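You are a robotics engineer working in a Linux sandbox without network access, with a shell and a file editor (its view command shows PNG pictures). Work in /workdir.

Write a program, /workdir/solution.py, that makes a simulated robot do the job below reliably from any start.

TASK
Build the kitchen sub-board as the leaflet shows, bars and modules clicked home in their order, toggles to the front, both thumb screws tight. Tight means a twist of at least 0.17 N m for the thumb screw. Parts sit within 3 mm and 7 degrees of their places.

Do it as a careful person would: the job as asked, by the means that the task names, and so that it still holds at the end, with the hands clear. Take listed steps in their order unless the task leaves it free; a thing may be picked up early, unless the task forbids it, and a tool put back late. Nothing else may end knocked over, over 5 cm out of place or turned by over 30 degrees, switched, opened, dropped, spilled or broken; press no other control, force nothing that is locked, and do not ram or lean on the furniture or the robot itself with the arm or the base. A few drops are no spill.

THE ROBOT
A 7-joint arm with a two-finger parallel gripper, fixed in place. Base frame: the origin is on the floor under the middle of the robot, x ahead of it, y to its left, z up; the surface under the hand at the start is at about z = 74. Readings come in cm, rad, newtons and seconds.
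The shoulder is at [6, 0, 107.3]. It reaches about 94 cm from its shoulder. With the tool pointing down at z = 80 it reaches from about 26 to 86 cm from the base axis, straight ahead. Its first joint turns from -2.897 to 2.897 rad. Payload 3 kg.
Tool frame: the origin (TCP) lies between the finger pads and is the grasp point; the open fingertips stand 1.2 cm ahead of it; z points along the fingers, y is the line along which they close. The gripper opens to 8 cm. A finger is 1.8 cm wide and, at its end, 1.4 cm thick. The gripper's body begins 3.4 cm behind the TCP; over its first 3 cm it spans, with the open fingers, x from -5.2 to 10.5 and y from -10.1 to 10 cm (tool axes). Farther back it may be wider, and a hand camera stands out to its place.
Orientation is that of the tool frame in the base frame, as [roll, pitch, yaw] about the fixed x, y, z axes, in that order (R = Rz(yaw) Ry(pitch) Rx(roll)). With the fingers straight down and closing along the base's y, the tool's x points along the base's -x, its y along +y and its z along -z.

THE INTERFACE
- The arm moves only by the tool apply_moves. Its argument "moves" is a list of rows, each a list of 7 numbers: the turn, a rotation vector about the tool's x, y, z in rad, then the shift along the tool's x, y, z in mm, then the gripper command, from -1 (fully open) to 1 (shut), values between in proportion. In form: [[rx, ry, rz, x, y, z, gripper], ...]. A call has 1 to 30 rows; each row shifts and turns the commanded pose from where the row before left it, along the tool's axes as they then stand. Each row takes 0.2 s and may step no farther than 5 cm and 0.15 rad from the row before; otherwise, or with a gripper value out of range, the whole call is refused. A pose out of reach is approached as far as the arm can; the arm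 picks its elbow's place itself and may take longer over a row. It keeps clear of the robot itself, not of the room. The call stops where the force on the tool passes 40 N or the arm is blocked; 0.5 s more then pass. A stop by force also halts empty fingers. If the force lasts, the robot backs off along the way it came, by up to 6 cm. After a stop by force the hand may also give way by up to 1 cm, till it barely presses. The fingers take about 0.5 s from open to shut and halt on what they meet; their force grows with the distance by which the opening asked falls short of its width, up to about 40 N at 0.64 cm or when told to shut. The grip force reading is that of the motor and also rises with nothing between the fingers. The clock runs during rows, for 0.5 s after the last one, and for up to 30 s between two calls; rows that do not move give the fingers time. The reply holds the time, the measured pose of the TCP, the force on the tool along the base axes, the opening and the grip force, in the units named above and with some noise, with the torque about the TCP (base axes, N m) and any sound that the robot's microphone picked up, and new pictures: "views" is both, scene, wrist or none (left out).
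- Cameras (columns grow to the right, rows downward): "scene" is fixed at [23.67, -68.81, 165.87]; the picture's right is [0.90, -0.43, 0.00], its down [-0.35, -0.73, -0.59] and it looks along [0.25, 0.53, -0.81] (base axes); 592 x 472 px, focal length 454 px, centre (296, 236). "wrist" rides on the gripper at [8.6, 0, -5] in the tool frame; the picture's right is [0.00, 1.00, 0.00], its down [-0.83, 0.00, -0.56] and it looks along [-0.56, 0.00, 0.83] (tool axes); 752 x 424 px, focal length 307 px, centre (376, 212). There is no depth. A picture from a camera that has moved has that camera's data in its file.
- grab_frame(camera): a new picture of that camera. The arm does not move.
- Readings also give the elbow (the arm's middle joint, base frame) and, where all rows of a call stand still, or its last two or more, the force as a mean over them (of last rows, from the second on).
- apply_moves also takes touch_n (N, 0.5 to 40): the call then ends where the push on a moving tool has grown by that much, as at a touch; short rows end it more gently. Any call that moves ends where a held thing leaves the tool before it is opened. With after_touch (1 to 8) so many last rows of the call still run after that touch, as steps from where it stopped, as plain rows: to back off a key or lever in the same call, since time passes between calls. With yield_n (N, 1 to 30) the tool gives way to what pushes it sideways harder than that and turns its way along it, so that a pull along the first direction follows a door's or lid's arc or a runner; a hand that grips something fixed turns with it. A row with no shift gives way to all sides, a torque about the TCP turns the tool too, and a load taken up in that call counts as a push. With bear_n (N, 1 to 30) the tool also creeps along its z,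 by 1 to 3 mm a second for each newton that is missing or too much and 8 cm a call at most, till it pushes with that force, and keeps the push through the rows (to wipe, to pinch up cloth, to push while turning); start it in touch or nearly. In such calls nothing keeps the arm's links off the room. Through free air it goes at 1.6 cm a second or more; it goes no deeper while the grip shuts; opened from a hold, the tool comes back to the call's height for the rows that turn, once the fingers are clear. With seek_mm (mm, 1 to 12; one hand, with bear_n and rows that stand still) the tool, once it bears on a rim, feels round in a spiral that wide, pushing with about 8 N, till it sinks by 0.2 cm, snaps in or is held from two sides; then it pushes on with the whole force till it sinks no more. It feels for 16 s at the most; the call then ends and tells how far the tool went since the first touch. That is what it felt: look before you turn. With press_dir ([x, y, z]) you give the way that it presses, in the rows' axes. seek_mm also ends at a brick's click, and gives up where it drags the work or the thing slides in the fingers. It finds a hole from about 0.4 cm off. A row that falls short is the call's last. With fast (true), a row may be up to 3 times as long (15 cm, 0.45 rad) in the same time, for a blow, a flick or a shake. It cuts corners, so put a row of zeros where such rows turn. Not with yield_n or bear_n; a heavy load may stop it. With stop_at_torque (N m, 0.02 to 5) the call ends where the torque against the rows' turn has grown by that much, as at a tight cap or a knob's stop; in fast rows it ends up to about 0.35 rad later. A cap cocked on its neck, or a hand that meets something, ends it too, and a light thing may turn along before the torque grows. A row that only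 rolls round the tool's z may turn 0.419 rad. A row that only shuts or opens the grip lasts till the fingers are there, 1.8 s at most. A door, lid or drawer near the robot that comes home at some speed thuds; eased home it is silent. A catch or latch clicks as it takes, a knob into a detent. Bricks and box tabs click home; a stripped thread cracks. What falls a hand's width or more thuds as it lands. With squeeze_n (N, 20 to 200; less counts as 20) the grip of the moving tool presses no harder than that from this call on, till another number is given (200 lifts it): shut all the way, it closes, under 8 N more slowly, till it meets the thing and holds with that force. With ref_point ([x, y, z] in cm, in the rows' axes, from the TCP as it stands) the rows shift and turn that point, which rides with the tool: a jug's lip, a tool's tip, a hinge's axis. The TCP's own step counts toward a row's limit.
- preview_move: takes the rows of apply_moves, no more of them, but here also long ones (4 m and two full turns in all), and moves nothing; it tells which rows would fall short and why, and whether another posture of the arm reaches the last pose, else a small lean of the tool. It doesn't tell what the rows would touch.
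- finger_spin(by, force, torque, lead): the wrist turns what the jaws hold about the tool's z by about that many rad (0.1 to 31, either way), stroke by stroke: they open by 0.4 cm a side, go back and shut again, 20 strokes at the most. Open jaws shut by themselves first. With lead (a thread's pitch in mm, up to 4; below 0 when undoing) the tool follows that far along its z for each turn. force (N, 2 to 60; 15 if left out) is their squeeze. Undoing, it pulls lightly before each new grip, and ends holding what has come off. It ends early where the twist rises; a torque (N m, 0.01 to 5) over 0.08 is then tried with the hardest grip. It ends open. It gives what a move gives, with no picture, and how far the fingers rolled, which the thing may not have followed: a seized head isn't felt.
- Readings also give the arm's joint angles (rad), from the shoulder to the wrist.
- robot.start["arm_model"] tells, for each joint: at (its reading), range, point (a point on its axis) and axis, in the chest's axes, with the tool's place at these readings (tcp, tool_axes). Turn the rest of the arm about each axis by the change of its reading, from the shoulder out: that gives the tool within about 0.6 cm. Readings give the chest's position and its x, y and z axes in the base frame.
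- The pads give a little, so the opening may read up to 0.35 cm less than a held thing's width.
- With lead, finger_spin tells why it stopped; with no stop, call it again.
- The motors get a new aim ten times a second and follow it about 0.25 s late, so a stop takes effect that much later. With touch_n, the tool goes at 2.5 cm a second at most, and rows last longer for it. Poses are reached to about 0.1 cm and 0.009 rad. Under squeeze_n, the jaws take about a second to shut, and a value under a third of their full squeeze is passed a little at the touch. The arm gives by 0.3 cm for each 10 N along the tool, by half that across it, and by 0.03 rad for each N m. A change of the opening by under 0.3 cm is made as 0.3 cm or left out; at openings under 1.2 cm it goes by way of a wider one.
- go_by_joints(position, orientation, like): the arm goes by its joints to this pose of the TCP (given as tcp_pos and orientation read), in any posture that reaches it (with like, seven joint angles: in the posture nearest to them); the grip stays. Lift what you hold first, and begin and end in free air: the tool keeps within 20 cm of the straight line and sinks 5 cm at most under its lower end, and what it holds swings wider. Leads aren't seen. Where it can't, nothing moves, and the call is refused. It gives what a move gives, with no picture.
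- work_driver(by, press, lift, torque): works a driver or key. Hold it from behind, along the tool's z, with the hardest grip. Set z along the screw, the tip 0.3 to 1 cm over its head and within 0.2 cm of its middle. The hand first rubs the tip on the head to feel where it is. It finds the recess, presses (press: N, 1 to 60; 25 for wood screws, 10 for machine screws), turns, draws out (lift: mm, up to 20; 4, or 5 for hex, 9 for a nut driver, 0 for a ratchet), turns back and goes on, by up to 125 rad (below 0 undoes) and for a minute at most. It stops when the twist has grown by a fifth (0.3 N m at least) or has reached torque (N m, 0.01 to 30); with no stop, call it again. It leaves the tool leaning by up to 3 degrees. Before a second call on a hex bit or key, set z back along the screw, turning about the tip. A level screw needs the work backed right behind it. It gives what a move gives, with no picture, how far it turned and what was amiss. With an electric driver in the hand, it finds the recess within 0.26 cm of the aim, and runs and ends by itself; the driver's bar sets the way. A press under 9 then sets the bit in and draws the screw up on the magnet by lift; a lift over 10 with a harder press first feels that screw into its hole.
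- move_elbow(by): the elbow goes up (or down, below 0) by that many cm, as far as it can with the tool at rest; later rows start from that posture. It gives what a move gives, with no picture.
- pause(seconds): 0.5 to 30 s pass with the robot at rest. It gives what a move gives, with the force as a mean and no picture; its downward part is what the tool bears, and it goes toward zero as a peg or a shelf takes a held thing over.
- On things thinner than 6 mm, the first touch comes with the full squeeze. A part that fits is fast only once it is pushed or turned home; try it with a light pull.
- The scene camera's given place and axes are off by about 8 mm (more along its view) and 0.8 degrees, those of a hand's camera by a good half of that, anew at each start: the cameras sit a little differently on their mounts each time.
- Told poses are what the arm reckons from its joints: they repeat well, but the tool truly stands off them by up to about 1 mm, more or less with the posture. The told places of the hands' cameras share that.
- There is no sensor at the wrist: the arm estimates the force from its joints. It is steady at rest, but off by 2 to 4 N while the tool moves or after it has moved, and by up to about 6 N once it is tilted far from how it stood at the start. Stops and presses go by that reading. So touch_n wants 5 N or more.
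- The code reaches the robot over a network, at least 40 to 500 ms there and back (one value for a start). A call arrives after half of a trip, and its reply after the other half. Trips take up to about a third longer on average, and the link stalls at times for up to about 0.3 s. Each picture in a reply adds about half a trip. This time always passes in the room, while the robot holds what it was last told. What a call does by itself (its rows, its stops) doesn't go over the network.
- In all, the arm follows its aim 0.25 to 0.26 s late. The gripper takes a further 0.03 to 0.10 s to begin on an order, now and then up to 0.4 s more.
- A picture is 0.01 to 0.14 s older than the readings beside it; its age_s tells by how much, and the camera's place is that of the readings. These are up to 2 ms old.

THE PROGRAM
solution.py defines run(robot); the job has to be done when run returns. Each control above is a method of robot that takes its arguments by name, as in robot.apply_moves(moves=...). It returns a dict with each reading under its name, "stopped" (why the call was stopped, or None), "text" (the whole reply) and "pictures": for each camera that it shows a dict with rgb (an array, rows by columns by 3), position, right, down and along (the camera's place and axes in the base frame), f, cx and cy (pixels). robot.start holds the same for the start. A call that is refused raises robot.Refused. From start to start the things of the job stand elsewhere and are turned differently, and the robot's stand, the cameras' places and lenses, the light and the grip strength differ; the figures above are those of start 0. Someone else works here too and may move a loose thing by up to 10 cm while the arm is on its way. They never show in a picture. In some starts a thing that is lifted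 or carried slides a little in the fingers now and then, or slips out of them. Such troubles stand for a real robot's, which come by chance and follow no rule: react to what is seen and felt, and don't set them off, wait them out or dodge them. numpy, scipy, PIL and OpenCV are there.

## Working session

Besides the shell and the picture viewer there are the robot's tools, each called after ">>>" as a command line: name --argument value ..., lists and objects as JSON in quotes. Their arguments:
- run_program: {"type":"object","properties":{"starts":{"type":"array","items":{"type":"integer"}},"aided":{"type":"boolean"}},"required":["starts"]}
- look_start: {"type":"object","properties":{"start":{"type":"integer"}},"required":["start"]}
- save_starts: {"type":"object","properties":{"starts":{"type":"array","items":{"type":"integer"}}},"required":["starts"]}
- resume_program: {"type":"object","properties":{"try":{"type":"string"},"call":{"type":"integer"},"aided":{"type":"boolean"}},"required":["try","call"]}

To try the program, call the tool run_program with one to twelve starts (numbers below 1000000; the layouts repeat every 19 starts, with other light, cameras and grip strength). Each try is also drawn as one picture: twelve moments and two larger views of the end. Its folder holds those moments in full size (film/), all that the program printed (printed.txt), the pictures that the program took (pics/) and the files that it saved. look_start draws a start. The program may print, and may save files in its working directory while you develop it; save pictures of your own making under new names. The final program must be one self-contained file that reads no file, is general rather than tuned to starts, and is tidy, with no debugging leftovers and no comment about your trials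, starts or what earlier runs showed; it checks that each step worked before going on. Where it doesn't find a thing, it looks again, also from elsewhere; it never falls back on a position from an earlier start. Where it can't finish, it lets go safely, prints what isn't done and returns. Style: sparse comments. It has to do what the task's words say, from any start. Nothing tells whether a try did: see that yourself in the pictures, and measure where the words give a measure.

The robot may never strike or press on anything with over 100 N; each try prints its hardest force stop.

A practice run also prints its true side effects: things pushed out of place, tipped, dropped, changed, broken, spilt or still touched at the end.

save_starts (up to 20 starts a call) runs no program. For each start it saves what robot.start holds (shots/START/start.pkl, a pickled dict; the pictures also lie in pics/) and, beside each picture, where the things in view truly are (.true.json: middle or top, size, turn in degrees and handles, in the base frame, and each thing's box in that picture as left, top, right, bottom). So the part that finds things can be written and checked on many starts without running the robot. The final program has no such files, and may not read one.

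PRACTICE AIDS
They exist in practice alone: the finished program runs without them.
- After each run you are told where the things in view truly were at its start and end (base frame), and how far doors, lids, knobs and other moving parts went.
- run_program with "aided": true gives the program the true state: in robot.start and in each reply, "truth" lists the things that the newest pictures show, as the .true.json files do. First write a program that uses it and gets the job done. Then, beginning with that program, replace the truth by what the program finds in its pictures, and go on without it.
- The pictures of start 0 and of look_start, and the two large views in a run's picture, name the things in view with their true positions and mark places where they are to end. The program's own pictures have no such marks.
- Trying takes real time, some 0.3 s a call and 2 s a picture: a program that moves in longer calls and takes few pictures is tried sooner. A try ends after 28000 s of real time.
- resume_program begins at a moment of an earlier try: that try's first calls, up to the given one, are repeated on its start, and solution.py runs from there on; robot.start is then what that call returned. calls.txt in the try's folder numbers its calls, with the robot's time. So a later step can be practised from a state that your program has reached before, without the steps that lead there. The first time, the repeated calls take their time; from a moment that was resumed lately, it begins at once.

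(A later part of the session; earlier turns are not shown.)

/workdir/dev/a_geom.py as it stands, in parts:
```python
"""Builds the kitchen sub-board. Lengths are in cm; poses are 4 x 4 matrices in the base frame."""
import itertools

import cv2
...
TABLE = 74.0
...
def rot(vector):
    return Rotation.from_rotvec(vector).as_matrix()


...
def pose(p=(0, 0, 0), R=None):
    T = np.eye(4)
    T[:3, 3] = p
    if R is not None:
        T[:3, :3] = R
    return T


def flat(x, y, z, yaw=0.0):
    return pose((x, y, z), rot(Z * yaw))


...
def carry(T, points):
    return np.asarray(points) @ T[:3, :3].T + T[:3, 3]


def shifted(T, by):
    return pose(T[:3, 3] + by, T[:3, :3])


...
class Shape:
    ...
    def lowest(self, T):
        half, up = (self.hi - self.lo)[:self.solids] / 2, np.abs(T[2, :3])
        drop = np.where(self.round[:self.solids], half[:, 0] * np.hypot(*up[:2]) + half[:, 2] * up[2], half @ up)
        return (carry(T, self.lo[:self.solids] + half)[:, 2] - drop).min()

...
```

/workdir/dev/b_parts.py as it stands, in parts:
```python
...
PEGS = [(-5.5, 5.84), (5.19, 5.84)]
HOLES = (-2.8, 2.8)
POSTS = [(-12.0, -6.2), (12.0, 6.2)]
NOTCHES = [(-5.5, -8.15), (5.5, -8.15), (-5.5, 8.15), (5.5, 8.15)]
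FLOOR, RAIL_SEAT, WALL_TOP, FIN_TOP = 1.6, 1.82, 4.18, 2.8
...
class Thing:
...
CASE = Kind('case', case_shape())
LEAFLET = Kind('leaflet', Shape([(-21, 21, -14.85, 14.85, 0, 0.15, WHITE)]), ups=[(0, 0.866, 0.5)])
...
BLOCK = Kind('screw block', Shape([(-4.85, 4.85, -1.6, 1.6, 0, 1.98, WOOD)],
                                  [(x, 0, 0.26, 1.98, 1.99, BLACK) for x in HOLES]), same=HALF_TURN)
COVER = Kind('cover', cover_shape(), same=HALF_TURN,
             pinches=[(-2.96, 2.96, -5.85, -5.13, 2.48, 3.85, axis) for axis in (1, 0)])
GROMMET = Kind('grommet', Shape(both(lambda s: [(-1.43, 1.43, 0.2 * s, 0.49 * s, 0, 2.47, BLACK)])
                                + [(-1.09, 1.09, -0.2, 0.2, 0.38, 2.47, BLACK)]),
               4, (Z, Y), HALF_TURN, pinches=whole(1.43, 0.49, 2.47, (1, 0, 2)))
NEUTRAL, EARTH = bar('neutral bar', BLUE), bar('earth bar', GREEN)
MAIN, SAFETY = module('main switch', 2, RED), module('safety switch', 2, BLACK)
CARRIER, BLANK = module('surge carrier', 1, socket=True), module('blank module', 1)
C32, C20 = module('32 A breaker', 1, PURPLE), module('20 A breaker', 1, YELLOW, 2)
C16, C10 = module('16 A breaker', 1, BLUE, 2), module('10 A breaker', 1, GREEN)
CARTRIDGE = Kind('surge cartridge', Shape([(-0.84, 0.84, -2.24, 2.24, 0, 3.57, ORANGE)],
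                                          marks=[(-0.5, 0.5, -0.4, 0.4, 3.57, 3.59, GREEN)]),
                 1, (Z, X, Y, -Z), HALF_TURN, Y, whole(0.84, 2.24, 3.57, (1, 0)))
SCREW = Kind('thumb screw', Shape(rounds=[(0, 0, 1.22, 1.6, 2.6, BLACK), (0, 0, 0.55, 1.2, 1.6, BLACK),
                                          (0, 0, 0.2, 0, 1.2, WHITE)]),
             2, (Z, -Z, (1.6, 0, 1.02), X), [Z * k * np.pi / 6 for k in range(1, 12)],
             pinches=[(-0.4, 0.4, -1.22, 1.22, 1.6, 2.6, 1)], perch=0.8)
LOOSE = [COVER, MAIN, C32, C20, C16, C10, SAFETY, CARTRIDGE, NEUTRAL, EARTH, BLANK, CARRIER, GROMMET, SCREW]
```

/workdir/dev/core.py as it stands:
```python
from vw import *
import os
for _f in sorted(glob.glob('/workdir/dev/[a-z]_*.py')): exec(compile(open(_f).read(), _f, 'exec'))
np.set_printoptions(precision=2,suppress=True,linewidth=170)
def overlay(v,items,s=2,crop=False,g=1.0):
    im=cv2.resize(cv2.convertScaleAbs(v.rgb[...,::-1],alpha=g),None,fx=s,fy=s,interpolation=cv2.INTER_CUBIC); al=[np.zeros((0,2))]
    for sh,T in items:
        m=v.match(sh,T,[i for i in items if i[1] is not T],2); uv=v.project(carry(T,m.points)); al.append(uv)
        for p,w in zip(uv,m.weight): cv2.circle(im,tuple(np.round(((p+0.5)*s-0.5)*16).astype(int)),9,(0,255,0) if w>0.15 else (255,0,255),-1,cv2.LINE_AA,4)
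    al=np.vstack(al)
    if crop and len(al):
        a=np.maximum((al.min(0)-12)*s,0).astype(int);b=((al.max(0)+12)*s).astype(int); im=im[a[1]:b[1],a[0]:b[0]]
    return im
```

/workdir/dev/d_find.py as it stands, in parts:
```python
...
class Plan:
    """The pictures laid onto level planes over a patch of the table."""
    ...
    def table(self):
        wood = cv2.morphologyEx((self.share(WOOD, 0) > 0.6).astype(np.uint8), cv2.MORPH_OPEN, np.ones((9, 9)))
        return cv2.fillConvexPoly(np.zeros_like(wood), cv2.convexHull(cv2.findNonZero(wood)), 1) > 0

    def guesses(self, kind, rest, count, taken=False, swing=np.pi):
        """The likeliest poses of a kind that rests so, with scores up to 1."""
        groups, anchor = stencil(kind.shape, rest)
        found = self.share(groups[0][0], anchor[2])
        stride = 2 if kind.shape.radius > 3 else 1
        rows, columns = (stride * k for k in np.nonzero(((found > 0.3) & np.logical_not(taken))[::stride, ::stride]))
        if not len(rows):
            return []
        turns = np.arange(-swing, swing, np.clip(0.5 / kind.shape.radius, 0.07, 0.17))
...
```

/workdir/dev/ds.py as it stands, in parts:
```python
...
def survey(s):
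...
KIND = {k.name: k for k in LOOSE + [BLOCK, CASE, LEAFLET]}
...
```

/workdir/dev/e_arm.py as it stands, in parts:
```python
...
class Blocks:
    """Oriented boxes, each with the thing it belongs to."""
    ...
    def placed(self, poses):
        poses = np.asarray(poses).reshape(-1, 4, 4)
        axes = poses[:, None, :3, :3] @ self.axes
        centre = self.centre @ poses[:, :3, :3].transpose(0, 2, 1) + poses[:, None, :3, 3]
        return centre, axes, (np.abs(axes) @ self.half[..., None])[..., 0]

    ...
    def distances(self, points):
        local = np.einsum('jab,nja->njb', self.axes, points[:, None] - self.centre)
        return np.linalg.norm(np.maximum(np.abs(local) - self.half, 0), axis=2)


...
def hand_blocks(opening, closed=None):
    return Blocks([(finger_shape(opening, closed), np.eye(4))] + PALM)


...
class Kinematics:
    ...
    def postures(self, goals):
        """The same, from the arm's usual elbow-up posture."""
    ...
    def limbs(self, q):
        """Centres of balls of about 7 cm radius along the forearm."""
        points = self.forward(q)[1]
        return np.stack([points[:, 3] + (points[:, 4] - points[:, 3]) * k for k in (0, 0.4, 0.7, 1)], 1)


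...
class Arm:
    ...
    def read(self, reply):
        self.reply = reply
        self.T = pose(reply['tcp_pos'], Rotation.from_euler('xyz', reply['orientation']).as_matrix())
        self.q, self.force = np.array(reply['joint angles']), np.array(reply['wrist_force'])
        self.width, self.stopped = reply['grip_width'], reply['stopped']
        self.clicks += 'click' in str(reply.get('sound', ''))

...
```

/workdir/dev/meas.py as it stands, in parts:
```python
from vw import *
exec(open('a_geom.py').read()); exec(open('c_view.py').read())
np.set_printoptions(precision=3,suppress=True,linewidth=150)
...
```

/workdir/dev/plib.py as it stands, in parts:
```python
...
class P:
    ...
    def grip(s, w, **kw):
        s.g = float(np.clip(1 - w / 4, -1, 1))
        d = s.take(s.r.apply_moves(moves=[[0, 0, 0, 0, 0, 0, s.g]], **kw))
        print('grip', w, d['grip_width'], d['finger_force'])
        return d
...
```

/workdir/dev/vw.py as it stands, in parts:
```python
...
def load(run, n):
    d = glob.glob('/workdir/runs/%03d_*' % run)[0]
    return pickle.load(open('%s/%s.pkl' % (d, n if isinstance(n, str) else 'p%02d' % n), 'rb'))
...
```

```bash
cd /workdir/dev; cat > f_plan.py <<'E'


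# ---------------------------------------------------------------- choosing grips

class Grips:
    """Tool poses in a kind's frame that give a good hold on one of its pinches, with their costs."""

    def __init__(self, kind, pinch):
        lo, hi = np.sort(np.reshape(pinch[:6], (3, 2)), axis=1).T
        across = np.eye(3)[pinch[6]]
        self.width = float((hi - lo) @ across)
        lines = [[(a + b) / 2] if k else np.linspace(a - 0.9, b + 0.9, 15) for a, b, k in zip(lo, hi, across)]
        spots = np.array(list(itertools.product(*lines)))
        pad = np.array(list(itertools.product(np.linspace(-0.82, 0.82, 11), [0], np.linspace(-0.66, 1.11, 11))))
        poses, costs = [], []
        for turn, side in itertools.product(np.arange(24) * np.pi / 12, (-1, 1)):
            ahead = rot(across * turn) @ np.roll(across, 1)
            R = np.c_[np.cross(side * across, ahead), side * across, ahead]
            points = spots[:, None] + pad @ R.T
            touching = ((points > lo) & (points < hi)).all(2)
            area = 3.5 * touching.mean(1)
            centre = touching @ pad / np.maximum(touching.sum(1), 1)[:, None]
            lever = np.linalg.norm(np.cross(spots + centre @ R.T - kind.shape.middle, across), axis=1)
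            cost = 2.5 * np.exp(-area) + 0.1 * lever + 0.4 * np.abs(centre[:, 0]) + 0.1 * np.abs(centre[:, 2] - 0.2)
            for k in np.flatnonzero(area > 0.6):
                poses.append(pose(spots[k], R)), costs.append(cost[k])
        own = Blocks([(kind.shape, np.eye(4))])
        free = hand_blocks(self.width + 1.2, self.width + 0.4).gaps(poses, own, 0.3).min(1) > 0.15
        self.poses, self.costs = np.array(poses)[free], np.array(costs)[free]


@functools.lru_cache(None)
def grips_of(kind):
    return [Grips(kind, pinch) for pinch in kind.pinches]


def tilts(poses):
    return np.arccos(np.clip(-poses[:, 2, 2], -1, 1))


def table_cost(poses, width):
    """The cost of these tool poses over a bare table."""
    cost = np.full(len(poses), np.inf)
    fair = np.flatnonzero((tilts(poses) < 1.1) & (np.abs(poses[:, 2, 1]) < 0.15))
    heights = hand_blocks(width + 1.2).heights(poses[fair])
    room = np.minimum(heights[:, :6].min(1, initial=9), heights[:, 6:].min(1, initial=9) - 0.3)
    cost[fair] = np.where(room > 0.12, 0.5 * tilts(poses[fair]) ** 2 + np.maximum(0.35 - room, 0) * 2, np.inf)
    return cost


@functools.lru_cache(None)
def regrips(kind):
    """For each of a kind's ways to rest, how often it must be set down anew until it stands upright."""
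    rests = [shifted(rest, Z * TABLE) for rest in kind.rests()]
    usable = [[np.concatenate([np.isfinite(table_cost(rest @ S @ g.poses, g.width)) for g in grips_of(kind)])
               for S in kind.same] for rest in rests]
    steps = np.array([0 if rest[2, 2] > 0.99 else 9 for rest in rests])
    for _, a, b in itertools.product(range(3), range(len(rests)), range(len(rests))):
        if (np.any(usable[a], 0) & usable[b][0]).any():
            steps[a] = min(steps[a], steps[b] + 1)
    return list(zip(rests, steps))


class Move:
    """Take the thing, which lies at `source`, by `grip` and bring it to `goal`."""

    def __init__(self, thing, source, grip, width, opening, goal=None):
        self.thing, self.source, self.grip, self.width, self.opening, self.goal = thing, source, grip, width, opening, goal
        self.final, self.blockers = False, []


class Planner:
    def __init__(self, model, things):
        self.model, self.things = model, things
        self.spots = np.zeros((0, 3))

    def obstacles(self, *apart):
        rest = [thing for thing in self.things if thing not in apart]
        return Blocks([thing.body for thing in rest], rest)

    def gaps(self, poses, opening, width, blocks):
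        """The gaps to all blocks while the hand comes straight down to each pose and shuts."""
        hand, gaps = hand_blocks(opening, width), np.inf
        for height in (0, 1.5, 4, 8):
            raised = poses.copy()
            raised[:, 2, 3] += height
            gaps = np.minimum(gaps, hand.gaps(raised, blocks, 0.8))
        return gaps

    def reach_cost(self, poses):
        q, ease = self.model.postures(poses)
        leaflet = Blocks([thing.body for thing in self.things if thing.kind is LEAFLET])
        room = leaflet.distances(self.model.limbs(q).reshape(-1, 3)).reshape(len(q), -1).min(1)
        return np.where((ease > 0.1) & (room > 8), 2 * np.maximum(0.35 - ease, 0), np.inf)

    def ranked(self, thing, price):
        """Batches of the ways to take a thing, cheapest first; `price` adds what the grips cost later on."""
        batches = []
        for S, grips in itertools.product(thing.kind.same, grips_of(thing.kind)):
            source = thing.T @ S
            cost = grips.costs + table_cost(source @ grips.poses, grips.width)
            ids = np.flatnonzero(np.isfinite(cost))
            if len(ids):
                cost = cost[ids] + price(grips.poses[ids], grips.width)
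                order = np.argsort(cost)[:np.isfinite(cost).sum()]
                batches += [(cost[k], source, grips.poses[ids[k]], grips.width)
                            for k in np.array_split(order, len(order) // 150 + 1) if len(k)]
        return sorted(batches, key=lambda batch: batch[0][0])

    def best(self, thing, price, fits=None, blocked=False):
        """The cheapest way to take a thing. With `blocked`, loose things may be in the way at a cost."""
        blocks, least, best = self.obstacles(thing), np.inf, None
        loose = np.array([blocked and not o.fitted and o.kind in LOOSE[:-1] for o in blocks.owners])
        for cost, source, grips, width in self.ranked(thing, price):
            if cost[0] >= least:
                break
            if fits:
                cost = cost + fits(grips, width)
            for margin, extra in ((1.2, 0.0), (0.7, 0.6)):
                ids = np.flatnonzero(cost + extra < least)
                if not len(ids):
                    continue
                gaps = self.gaps(source @ grips[ids], width + margin, width, blocks)
                room = gaps[:, ~loose].min(1)
                hits = [{blocks.owners[j] for j in np.flatnonzero(loose & (row < 0.3))} for row in gaps]
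                total = np.where(room > 0.15, cost[ids] + extra + np.maximum(0.7 - room, 0) * 1.5, np.inf)
                total += [sum(2 + o.shape.radius / 4 for o in hit) for hit in hits]
                fair = np.flatnonzero(total < least)
                if len(fair):
                    total = total[fair] + self.reach_cost(source @ grips[ids[fair]])
                    if total.min() < least:
                        least, k = total.min(), fair[total.argmin()]
                        best = Move(thing, source, grips[ids[k]], width, width + margin)
                        best.blockers = sorted(hits[k], key=self.things.index)
        return best

    def direct(self, thing, goal, tilt, camera_side=None):
        """A move that brings an upright thing to its place in one go."""
        blocks = self.obstacles(thing)

        def price(grips, _):
            poses = goal @ grips
            side = 0 if camera_side is None else 0.2 * (1 - poses[:, :3, 0] @ camera_side)
            return np.where(tilts(poses) < tilt, tilts(poses) + side, np.inf)

        def fits(grips, width):
            room = self.gaps(goal @ grips, width + RELEASE, width, blocks).min(1)
            cost = np.where(room > 0.08, 3 * np.maximum(0.3 - room, 0), np.inf)
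            if np.isfinite(cost).any():
                cost[room > 0.08] += self.reach_cost(goal @ grips[room > 0.08])
            return cost

        move = self.best(thing, price, fits) if thing.T[2, 2] > 0.95 else None
        if move:
            move.goal, move.final = goal, True
        return move

    def aside(self, thing, blocked=False, shun=None):
        """A move that sets a thing down on a free spot, as nearly upright as one grip allows."""
        rests = [(rest, steps) for rest, steps in regrips(thing.kind) if steps < 9]
        block = next((t for t in self.things if t.kind is BLOCK), None)
        if thing.kind.perch:
            rests = [(rest, steps) for k, (rest, steps) in enumerate(rests) if k != bool(block)]

        def prices(grips, width):
            return np.array([table_cost(rest @ grips, width) + 4 * steps for rest, steps in rests])

        move = self.best(thing, lambda *a: prices(*a).min(0), blocked=blocked)
        if move and not move.blockers:
            rest = shifted(rests[prices(move.grip[None], move.width).argmin()][0], -Z * TABLE)
            perched = thing.shape.lowest(rest) > 0.1
            move.goal = self.stand(move, rest, self.free_holes(block) if perched else self.free_spots(thing, shun))
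        return move if move and (move.blockers or move.goal is not None) else None

    def free_holes(self, block):
        holes = [carry(block.T, (x, 0, 0)) for x in HOLES]
        return [(0.0, p) for p in holes if all(t is block or np.linalg.norm((t.middle - p)[:2]) > 2 for t in self.things)]

    def free_spots(self, thing, shun):
        blocks = self.obstacles(thing)
        tops = blocks.centre[:, 2] + blocks.placed(np.eye(4))[2][0, :, 2] - TABLE
        spots, edge = self.spots[:, :2], self.spots[:, 2]
        points = np.c_[spots, np.full(len(spots), TABLE)]
        apart = np.minimum(blocks.distances(points + Z), blocks.distances(points + 3 * Z)) - thing.shape.radius
        crowd = (np.maximum(np.clip(2.5 * tops, 5, 13) - apart, 0)).max(1)
        radius = np.linalg.norm(spots - self.model.shoulder[:2], axis=1)
        cost = 0.4 * crowd + 0.1 * np.maximum(np.abs(radius - 56) - 10, 0) + 0.01 * np.linalg.norm(points - thing.middle, axis=1)
        if shun is not None:
            cost += 0.3 * np.maximum(22 - np.linalg.norm(points - shun, axis=1), 0)
        cost[(apart.min(1) < 1) | (edge < thing.shape.radius + 3)] = np.inf
        return [(cost[k], points[k]) for k in np.argsort(cost)[:50] if np.isfinite(cost[k])]

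    def stand(self, move, rest, spots):
        """Where and how turned to set the thing down so that the hand has room."""
        if not spots:
            return None
        turns = np.arange(16) * np.pi / 8
        goals = np.array([flat(*point, turn) @ rest for _, point in spots for turn in turns])
        poses = goals @ move.grip
        room = self.gaps(poses, move.width + 1.2, move.width, self.obstacles(move.thing)).min(1)
        outward = poses[:, :2, 3] - self.model.shoulder[:2]
        outward /= np.linalg.norm(outward, axis=1)[:, None]
        cost = np.repeat([c for c, _ in spots], len(turns)) + 3 * (0.8 - room) + self.reach_cost(poses)
        cost += 0.3 * (poses[:, :2, 0] * outward).sum(1) - 0.5 * (poses[:, :2, 2] * outward).sum(1)
        cost[room < 0.2] = np.inf
        return goals[cost.argmin()] if np.isfinite(cost.min()) else None

    def next_move(self, thing, goal, tilt, camera_side):
        """The next move toward bringing a thing to its place; it may be to clear another out of the way."""
        move, shun = self.direct(thing, goal, tilt, camera_side), None
        for _ in range(4):
            move = move or self.aside(thing, shun=shun) or self.aside(thing, True, shun)
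            if not move or not move.blockers:
                return move
            shun, thing, move = thing.middle, move.blockers[0], None
        return None
E
python - <<'E'
s = open('a_geom.py').read().replace("import itertools\n", "import functools\nimport itertools\n"); open('a_geom.py', 'w').write(s)
s = open('b_parts.py').read()
s += '''
RELEASE = 0.5


def leaflet_steps():
    """What goes where, in the case's frame and in the leaflet's order."""
    steps = [(GROMMET, pose((x, y, 1.7))) for x, y in NOTCHES]
    steps += [(kind, pose((x, y, FLOOR))) for kind, (x, y) in zip((NEUTRAL, EARTH), PEGS)]
    left = -10.8
    for kind in (MAIN, SAFETY, CARRIER, C32, C20, C16, C20, C16, C10, BLANK):
        half = kind.shape.high[0] + 0.03
        steps.append((kind, pose((left + half, 0, RAIL_SEAT))))
        if kind is CARRIER:
            steps.append((CARTRIDGE, pose((left + half, 0, RAIL_SEAT + 3.02))))
        left += 2 * half
    return steps + [(COVER, pose((0, 0, WALL_TOP)))] + [(SCREW, pose((x, y, 5.46))) for x, y in POSTS]
'''
open('b_parts.py', 'w').write(s)
s = open('d_find.py').read()
s = s.replace('''    def guesses(''', '''    def spots(self):
        """A grid of points on the table, each with its distance from the edge."""
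        inside = ndimage.distance_transform_edt(np.pad(self.table(), 1))[1:-1, 1:-1] * self.cell
        stride = int(2.5 / self.cell)
        rows, columns = (stride * k for k in np.nonzero(inside[::stride, ::stride]))
        return np.c_[carry(self.corner, np.c_[columns, rows, 0 * rows] * self.cell)[:, :2], inside[rows, columns]]

    def guesses(''')
open('d_find.py', 'w').write(s)
E
cat > t9.py <<'E'
from ds import *
import time
def world(s):
    f = 'cal/W%d.pkl' % s
    if not os.path.exists(f):
        d = survey(s); pl = Plan(d['views'], d['case'] @ pose((-5, 3, 0)), (70, 36), 0.2)
        pickle.dump(({k: v for k, v in d['start'].items() if k != 'pictures'}, d['case'], pl.spots()), open(f, 'wb'))
    start, case, spots = pickle.load(open(f, 'rb'))
    things = [Thing(CASE, case), Thing(LEAFLET, pickle.load(open('cal/L%d.pkl' % s, 'rb')))] + [Thing(KIND[n], P) for n, P in pickle.load(open('cal/F%d.pkl' % s, 'rb'))]
    P = Planner(Kinematics(start), things); P.spots = spots
    return P, case
def upname(T): u = T[2, :3]; return ('-' if u.sum() < 0 else '') + 'xyz'[np.abs(u).argmax()] + ('' if np.abs(u).max() > 0.95 else '~')
if __name__ == '__main__':
  for s in map(int, sys.argv[1:]):
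    P, case = world(s); t = time.time(); out = []
    for kind, place in leaflet_steps():
        thing = min((x for x in P.things if x.kind is kind and not x.fitted), key=lambda x: np.linalg.norm(x.middle - P.model.shoulder)); txt = []
        for k in range(6):
            m = P.next_move(thing, case @ place, 0.6 if kind is COVER else 0.1, case[:3, 0] if kind.shape.high[1] > 2 else None)
            if m is None: txt.append('NONE'); break
            if not m.final or k: txt.append('%s%s>%s w%.1f%s t%.0f/%.0f' % ('' if m.thing is thing else '[%s]' % m.thing.kind.name[:4], upname(m.source), 'F' if m.final else upname(m.goal), m.width, '' if m.opening - m.width > 1 else '!', *np.degrees(tilts(np.array([m.source, m.goal]) @ m.grip))))
            m.thing.T = m.goal
            if m.final: break
        if s < 1: print(kind.name, m and (place @ m.grip)[:3, 3] - place[:3, 3], m and (place @ m.grip)[:3, 0], m and m.width)
        thing.T = case @ place; thing.fitted = True
        if txt: out.append(kind.name[:9] + ': ' + ', '.join(txt))
    print(s, ' | '.join(out), '%.0fs' % (time.time() - t), flush=True)
E
export OMP_NUM_THREADS=1 OPENBLAS_NUM_THREADS=1
python - <<'E'
from ds import *
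import time
for k in LOOSE:
    t = time.time(); g = grips_of(k); t1 = time.time() - t
    print(k.name, [len(x.poses) for x in g], [int(s) for r, s in regrips(k)], '%.1f %.1f' % (t1, time.time() - t))
E
timeout 500 python t9.py 0
```

```text
cover [354, 114] [0] 0.3 0.3
main switch [1666, 2712] [0, 1, 1, 1, 1] 0.3 0.3
32 A breaker [1592, 2712] [0, 1, 1, 1, 1] 0.3 0.3
20 A breaker [1592, 2712] [0, 1, 1, 1, 1] 0.3 0.3
16 A breaker [1592, 2712] [0, 1, 1, 1, 1] 0.3 0.3
10 A breaker [1592, 2712] [0, 1, 1, 1, 1] 0.3 0.3
safety switch [1666, 2712] [0, 1, 1, 1, 1] 0.3 0.3
surge cartridge [5504, 4908] [0, 1, 1, 2] 0.2 0.2
neutral bar [4496, 18, 4208] [0, 2, 1, 2] 0.3 0.4
earth bar [4496, 18, 4208] [0, 2, 1, 2] 0.3 0.4
blank module [1592, 2816] [0, 1, 1, 1, 1, 2] 0.3 0.3
surge carrier [618, 618, 3582] [0, 1, 1, 1, 1, 2] 0.4 0.4
grommet [5840, 4620, 4816] [0, 9] 0.3 0.3
thumb screw [2628] [0, 0, 9, 1, 1] 0.1 0.1
grommet [0.   0.   1.85] [-1.  0. -0.] 0.98
grommet [-0.33  0.    2.46] [1. 0. 0.] 0.98
grommet [0.   0.   1.54] [-1.  0. -0.] 0.98
grommet [0.   0.   1.85] [-1.  0. -0.] 0.98
neutral bar [-2.68  0.    3.26] [1. 0. 0.] 0.82
earth bar [-2.68  0.    3.26] [-1.  0. -0.] 0.82
main switch [0.   0.   5.78] [1. 0. 0.] 4.48
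safety switch [0.   0.   5.78] [1. 0. 0.] 4.48
surge carrier [ 0.51 -3.18  4.38] [1. 0. 0.] 1.81
surge cartridge [0.5  0.   2.94] [1. 0. 0.] 4.48
32 A breaker [0.51 0.   5.78] [1. 0. 0.] 4.48
20 A breaker [0.51 0.   5.78] [1. 0. 0.] 4.48
16 A breaker [0.51 0.   5.78] [1. 0. 0.] 4.48
20 A breaker [0.51 0.   5.78] [1. 0. 0.] 4.48
16 A breaker [0.51 0.   5.78] [1. 0. 0.] 4.48
10 A breaker [0.51 0.   5.78] [1. 0. 0.] 4.48
blank module [0.51 0.   5.78] [1. 0. 0.] 4.48
cover [-0.   -5.49  3.84] [1. 0. 0.] 0.7199999999999998
thumb screw [0.  0.  2.9] [-1.  0. -0.] 2.44
thumb screw [0.  0.  2.9] [1. 0. 0.] 2.44
0 grommet: z>z w2.9 t15/15, z>F w1.0 t0/0 | neutral b: -y>x w2.4 t30/60, x>z w1.4 t60/30, z>F w0.8 t0/0 | earth bar: -y>x w2.4 t30/60, -x>z w1.4 t60/30, z>F w0.8 t0/0 | surge car: x>x w1.8 t15/15, x>z w1.8 t30/60, z>F w1.8 t0/0 | surge car: x>x w4.5 t0/0, x>z w4.5 t30/60, z>F w4.5 t0/0 | blank mod: x>z w4.5 t45/45, z>F w4.5 t0/0 7s
```

```bash
cd /workdir; ls dev; wc -l dev/*.py; cat dev/a_geom.py
```

```text
a_geom.py
b_parts.py
ba0.py
c_view.py
cal
case.pkl
core.py
d_find.py
ds.py
e_arm.py
f_plan.py
h3.npy
h3b.npy
m1.py
m2.py
meas.py
o1.py
p1.py
p2.py
p3.py
p4.py
plib.py
t1.py
t2.py
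t3.py
t4.py
t5.py
t6.py
t7.py
t8.py
t9.py
vw.py
  169 dev/a_geom.py
  154 dev/b_parts.py
   42 dev/ba0.py
  153 dev/c_view.py
   13 dev/core.py
  272 dev/d_find.py
   21 dev/ds.py
  210 dev/e_arm.py
  216 dev/f_plan.py
   20 dev/m1.py
   46 dev/m2.py
   36 dev/meas.py
   13 dev/o1.py
   16 dev/p1.py
   55 dev/p2.py
   27 dev/p3.py
   37 dev/p4.py
   63 dev/plib.py
   17 dev/t1.py
   28 dev/t2.py
   19 dev/t3.py
   10 dev/t4.py
    8 dev/t5.py
   23 dev/t6.py
   20 dev/t7.py
   30 dev/t8.py
   27 dev/t9.py
   31 dev/vw.py
 1776 total
"""Builds the kitchen sub-board. Lengths are in cm; poses are 4 x 4 matrices in the base frame."""
import functools
import itertools

import cv2
import numpy as np
from scipy import ndimage
from scipy.spatial.transform import Rotation

TABLE = 74.0
X, Y, Z = np.eye(3)
WOOD, WHITE, BLACK, RED, ORANGE, YELLOW, GREEN, BLUE, PURPLE, OTHER = range(10)


class Trouble(Exception):
    """A step did not work."""


# ---------------------------------------------------------------- geometry

def unit(v):
    return np.asarray(v, float) / np.linalg.norm(v)


def rot(vector):
    return Rotation.from_rotvec(vector).as_matrix()


def rotvec(R):
    return Rotation.from_matrix(R).as_rotvec()


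def pose(p=(0, 0, 0), R=None):
    T = np.eye(4)
    T[:3, 3] = p
    if R is not None:
        T[:3, :3] = R
    return T


def flat(x, y, z, yaw=0.0):
    return pose((x, y, z), rot(Z * yaw))


def inv(T):
    return pose(-T[:3, :3].T @ T[:3, 3], T[:3, :3].T)


def carry(T, points):
    return np.asarray(points) @ T[:3, :3].T + T[:3, 3]


def shifted(T, by):
    return pose(T[:3, 3] + by, T[:3, :3])


def turned(T, vector, about):
    return pose(about) @ pose(R=rot(vector)) @ pose(-np.asarray(about)) @ T


def angle_between(A, B):
    return np.arccos(np.clip((np.trace(A[:3, :3].T @ B[:3, :3]) - 1) / 2, -1, 1))


def heading(v):
    return np.arctan2(v[1], v[0])


def wrap(a):
    return (a + np.pi) % (2 * np.pi) - np.pi


CORNERS = np.array(list(itertools.product((0, 1), repeat=3)), float)


class Shape:
    """Boxes (x0, x1, y0, y1, z0, z1, colour), upright rounds (x, y, r, z0, z1, colour) and painted marks."""

    def __init__(self, boxes=(), rounds=(), marks=()):
        cubes = list(boxes) + [(x - r, x + r, y - r, y + r, a, b, c) for x, y, r, a, b, c in rounds] + list(marks)
        table = np.array(cubes, float)
        spans = np.sort(table[:, :6].reshape(-1, 3, 2), axis=2)
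        self.lo, self.hi = spans[..., 0], spans[..., 1]
        self.colour = table[:, 6].astype(int)
        self.solids = len(boxes) + len(rounds)
        self.round = np.zeros(len(table), bool)
        self.round[len(boxes):self.solids] = True
        self.low, self.high = self.lo[:self.solids].min(0), self.hi[:self.solids].max(0)
        self.middle = (self.low + self.high) / 2
        self.radius = np.linalg.norm(self.high - self.low) / 2
        self.corners = self.low + CORNERS * (self.high - self.low)
        self._edges = None

    def lowest(self, T):
        half, up = (self.hi - self.lo)[:self.solids] / 2, np.abs(T[2, :3])
        drop = np.where(self.round[:self.solids], half[:, 0] * np.hypot(*up[:2]) + half[:, 2] * up[2], half @ up)
        return (carry(T, self.lo[:self.solids] + half)[:, 2] - drop).min()

    def colour_at(self, points):
        found = np.full(len(points), -1)
        for lo, hi, colour, is_round in zip(self.lo, self.hi, self.colour, self.round):
            inside = ((points > lo) & (points < hi)).all(1)
            if is_round:
                inside &= np.linalg.norm(points[:, :2] - (lo + hi)[:2] / 2, axis=1) < (hi[0] - lo[0]) / 2
            found[inside] = colour
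        return found

    def cast(self, origin, rays):
        """Depth and colour of the first surface on each ray."""
        rays = np.where(np.abs(rays) < 1e-9, 1e-9, rays)
        slope = np.ascontiguousarray((1 / rays).T)
        depth, colour = np.full(len(rays), np.inf), np.full(len(rays), -1)
        for lo, hi, paint, is_round in zip(self.lo - origin, self.hi - origin, self.colour, self.round):
            a, b = lo[:, None] * slope, hi[:, None] * slope
            near, far = np.minimum(a, b), np.maximum(a, b)
            if is_round:
                centre, square = (lo + hi)[:2] / 2, (rays[:, :2] ** 2).sum(1)
                mid = rays[:, :2] @ centre / square
                half = mid ** 2 - (centre @ centre - (hi[0] - lo[0]) ** 2 / 4) / square
                half = np.sign(half) * np.sqrt(np.abs(half))
                near[:2], far[:2] = mid - half, mid + half
            near, far = near.max(0), far.min(0)
            hit = (near < far) & (near > 0) & (near < depth)
            depth[hit], colour[hit] = near[hit], paint
        return depth, colour

    def edges(self, eye):
        """Points on the outer edges, and on the outlines of rounds as seen from `eye`, with their directions."""
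        step = np.clip(self.radius / 25, 0.12, 0.4)
        if self._edges is None:
            self._edges = self.trace_edges(step)
        points, along = self._edges
        for lo, hi in zip(self.lo[self.round], self.hi[self.round]):
            centre, r = (lo + hi)[:2] / 2, (hi - lo)[0] / 2
            aside = np.arccos(min(1, r / np.linalg.norm(eye[:2] - centre)))
            outline = [(*(centre + r * np.array([np.cos(a), np.sin(a)])), z) for z in np.arange(lo[2] + 0.1, hi[2], step)
                       for a in heading(eye[:2] - centre) + np.array([-aside, aside])]
            if outline:
                points, along = np.vstack([points, outline]), np.vstack([along, np.tile(Z, (len(outline), 1))])
        return points, along

    def trace_edges(self, step):
        owner, share, along, side = [], [], [], []
        for k, size in enumerate(self.hi - self.lo):
            if self.round[k]:
                turn = np.linspace(0, 2 * np.pi, max(12, int(np.pi * size[0] / step)), endpoint=False)
                radial = np.c_[np.cos(turn), np.sin(turn), 0 * turn]
                lines = [((radial + (1, 1, 2 * level)) / 2, np.cross(Z, radial), radial) for level in (0, 1)]
            else:
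                lines = []
                for axis in np.flatnonzero(size > 0.25):
                    n = max(2, int(size[axis] / step))
                    for corner in CORNERS[CORNERS[:, axis] == 0]:
                        u = corner + np.eye(3)[axis] * ((np.arange(n) + 0.5) / n)[:, None]
                        lines.append((u, np.tile(np.eye(3)[axis], (n, 1)), np.tile(np.eye(3)[axis - 1], (n, 1))))
            for u, direction, across in lines:
                owner += [k] * len(u)
                share.append(u), along.append(direction), side.append(across)
        owner, share, along, side = np.array(owner), np.vstack(share), np.vstack(along), np.vstack(side)
        points = self.lo[owner] + share * (self.hi - self.lo)[owner]
        third = np.cross(along, side)
        around = np.array([self.colour_at(points + 0.004 * (a * side + b * third))
                           for a, b in itertools.product((-1, 1), repeat=2)])
        filled = (around >= 0).sum(0)
        two_colours = np.where(around < 0, 99, around).min(0) != around.max(0)
        painted = owner >= self.solids
        keep = np.flatnonzero(np.where(painted, filled == 1, (filled % 2 == 1) | ((filled == 2) & two_colours)))
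        keep = keep[np.unique(np.round(points[keep] / step * 1.5), axis=0, return_index=True)[1]]
        return points[keep], along[keep]
```

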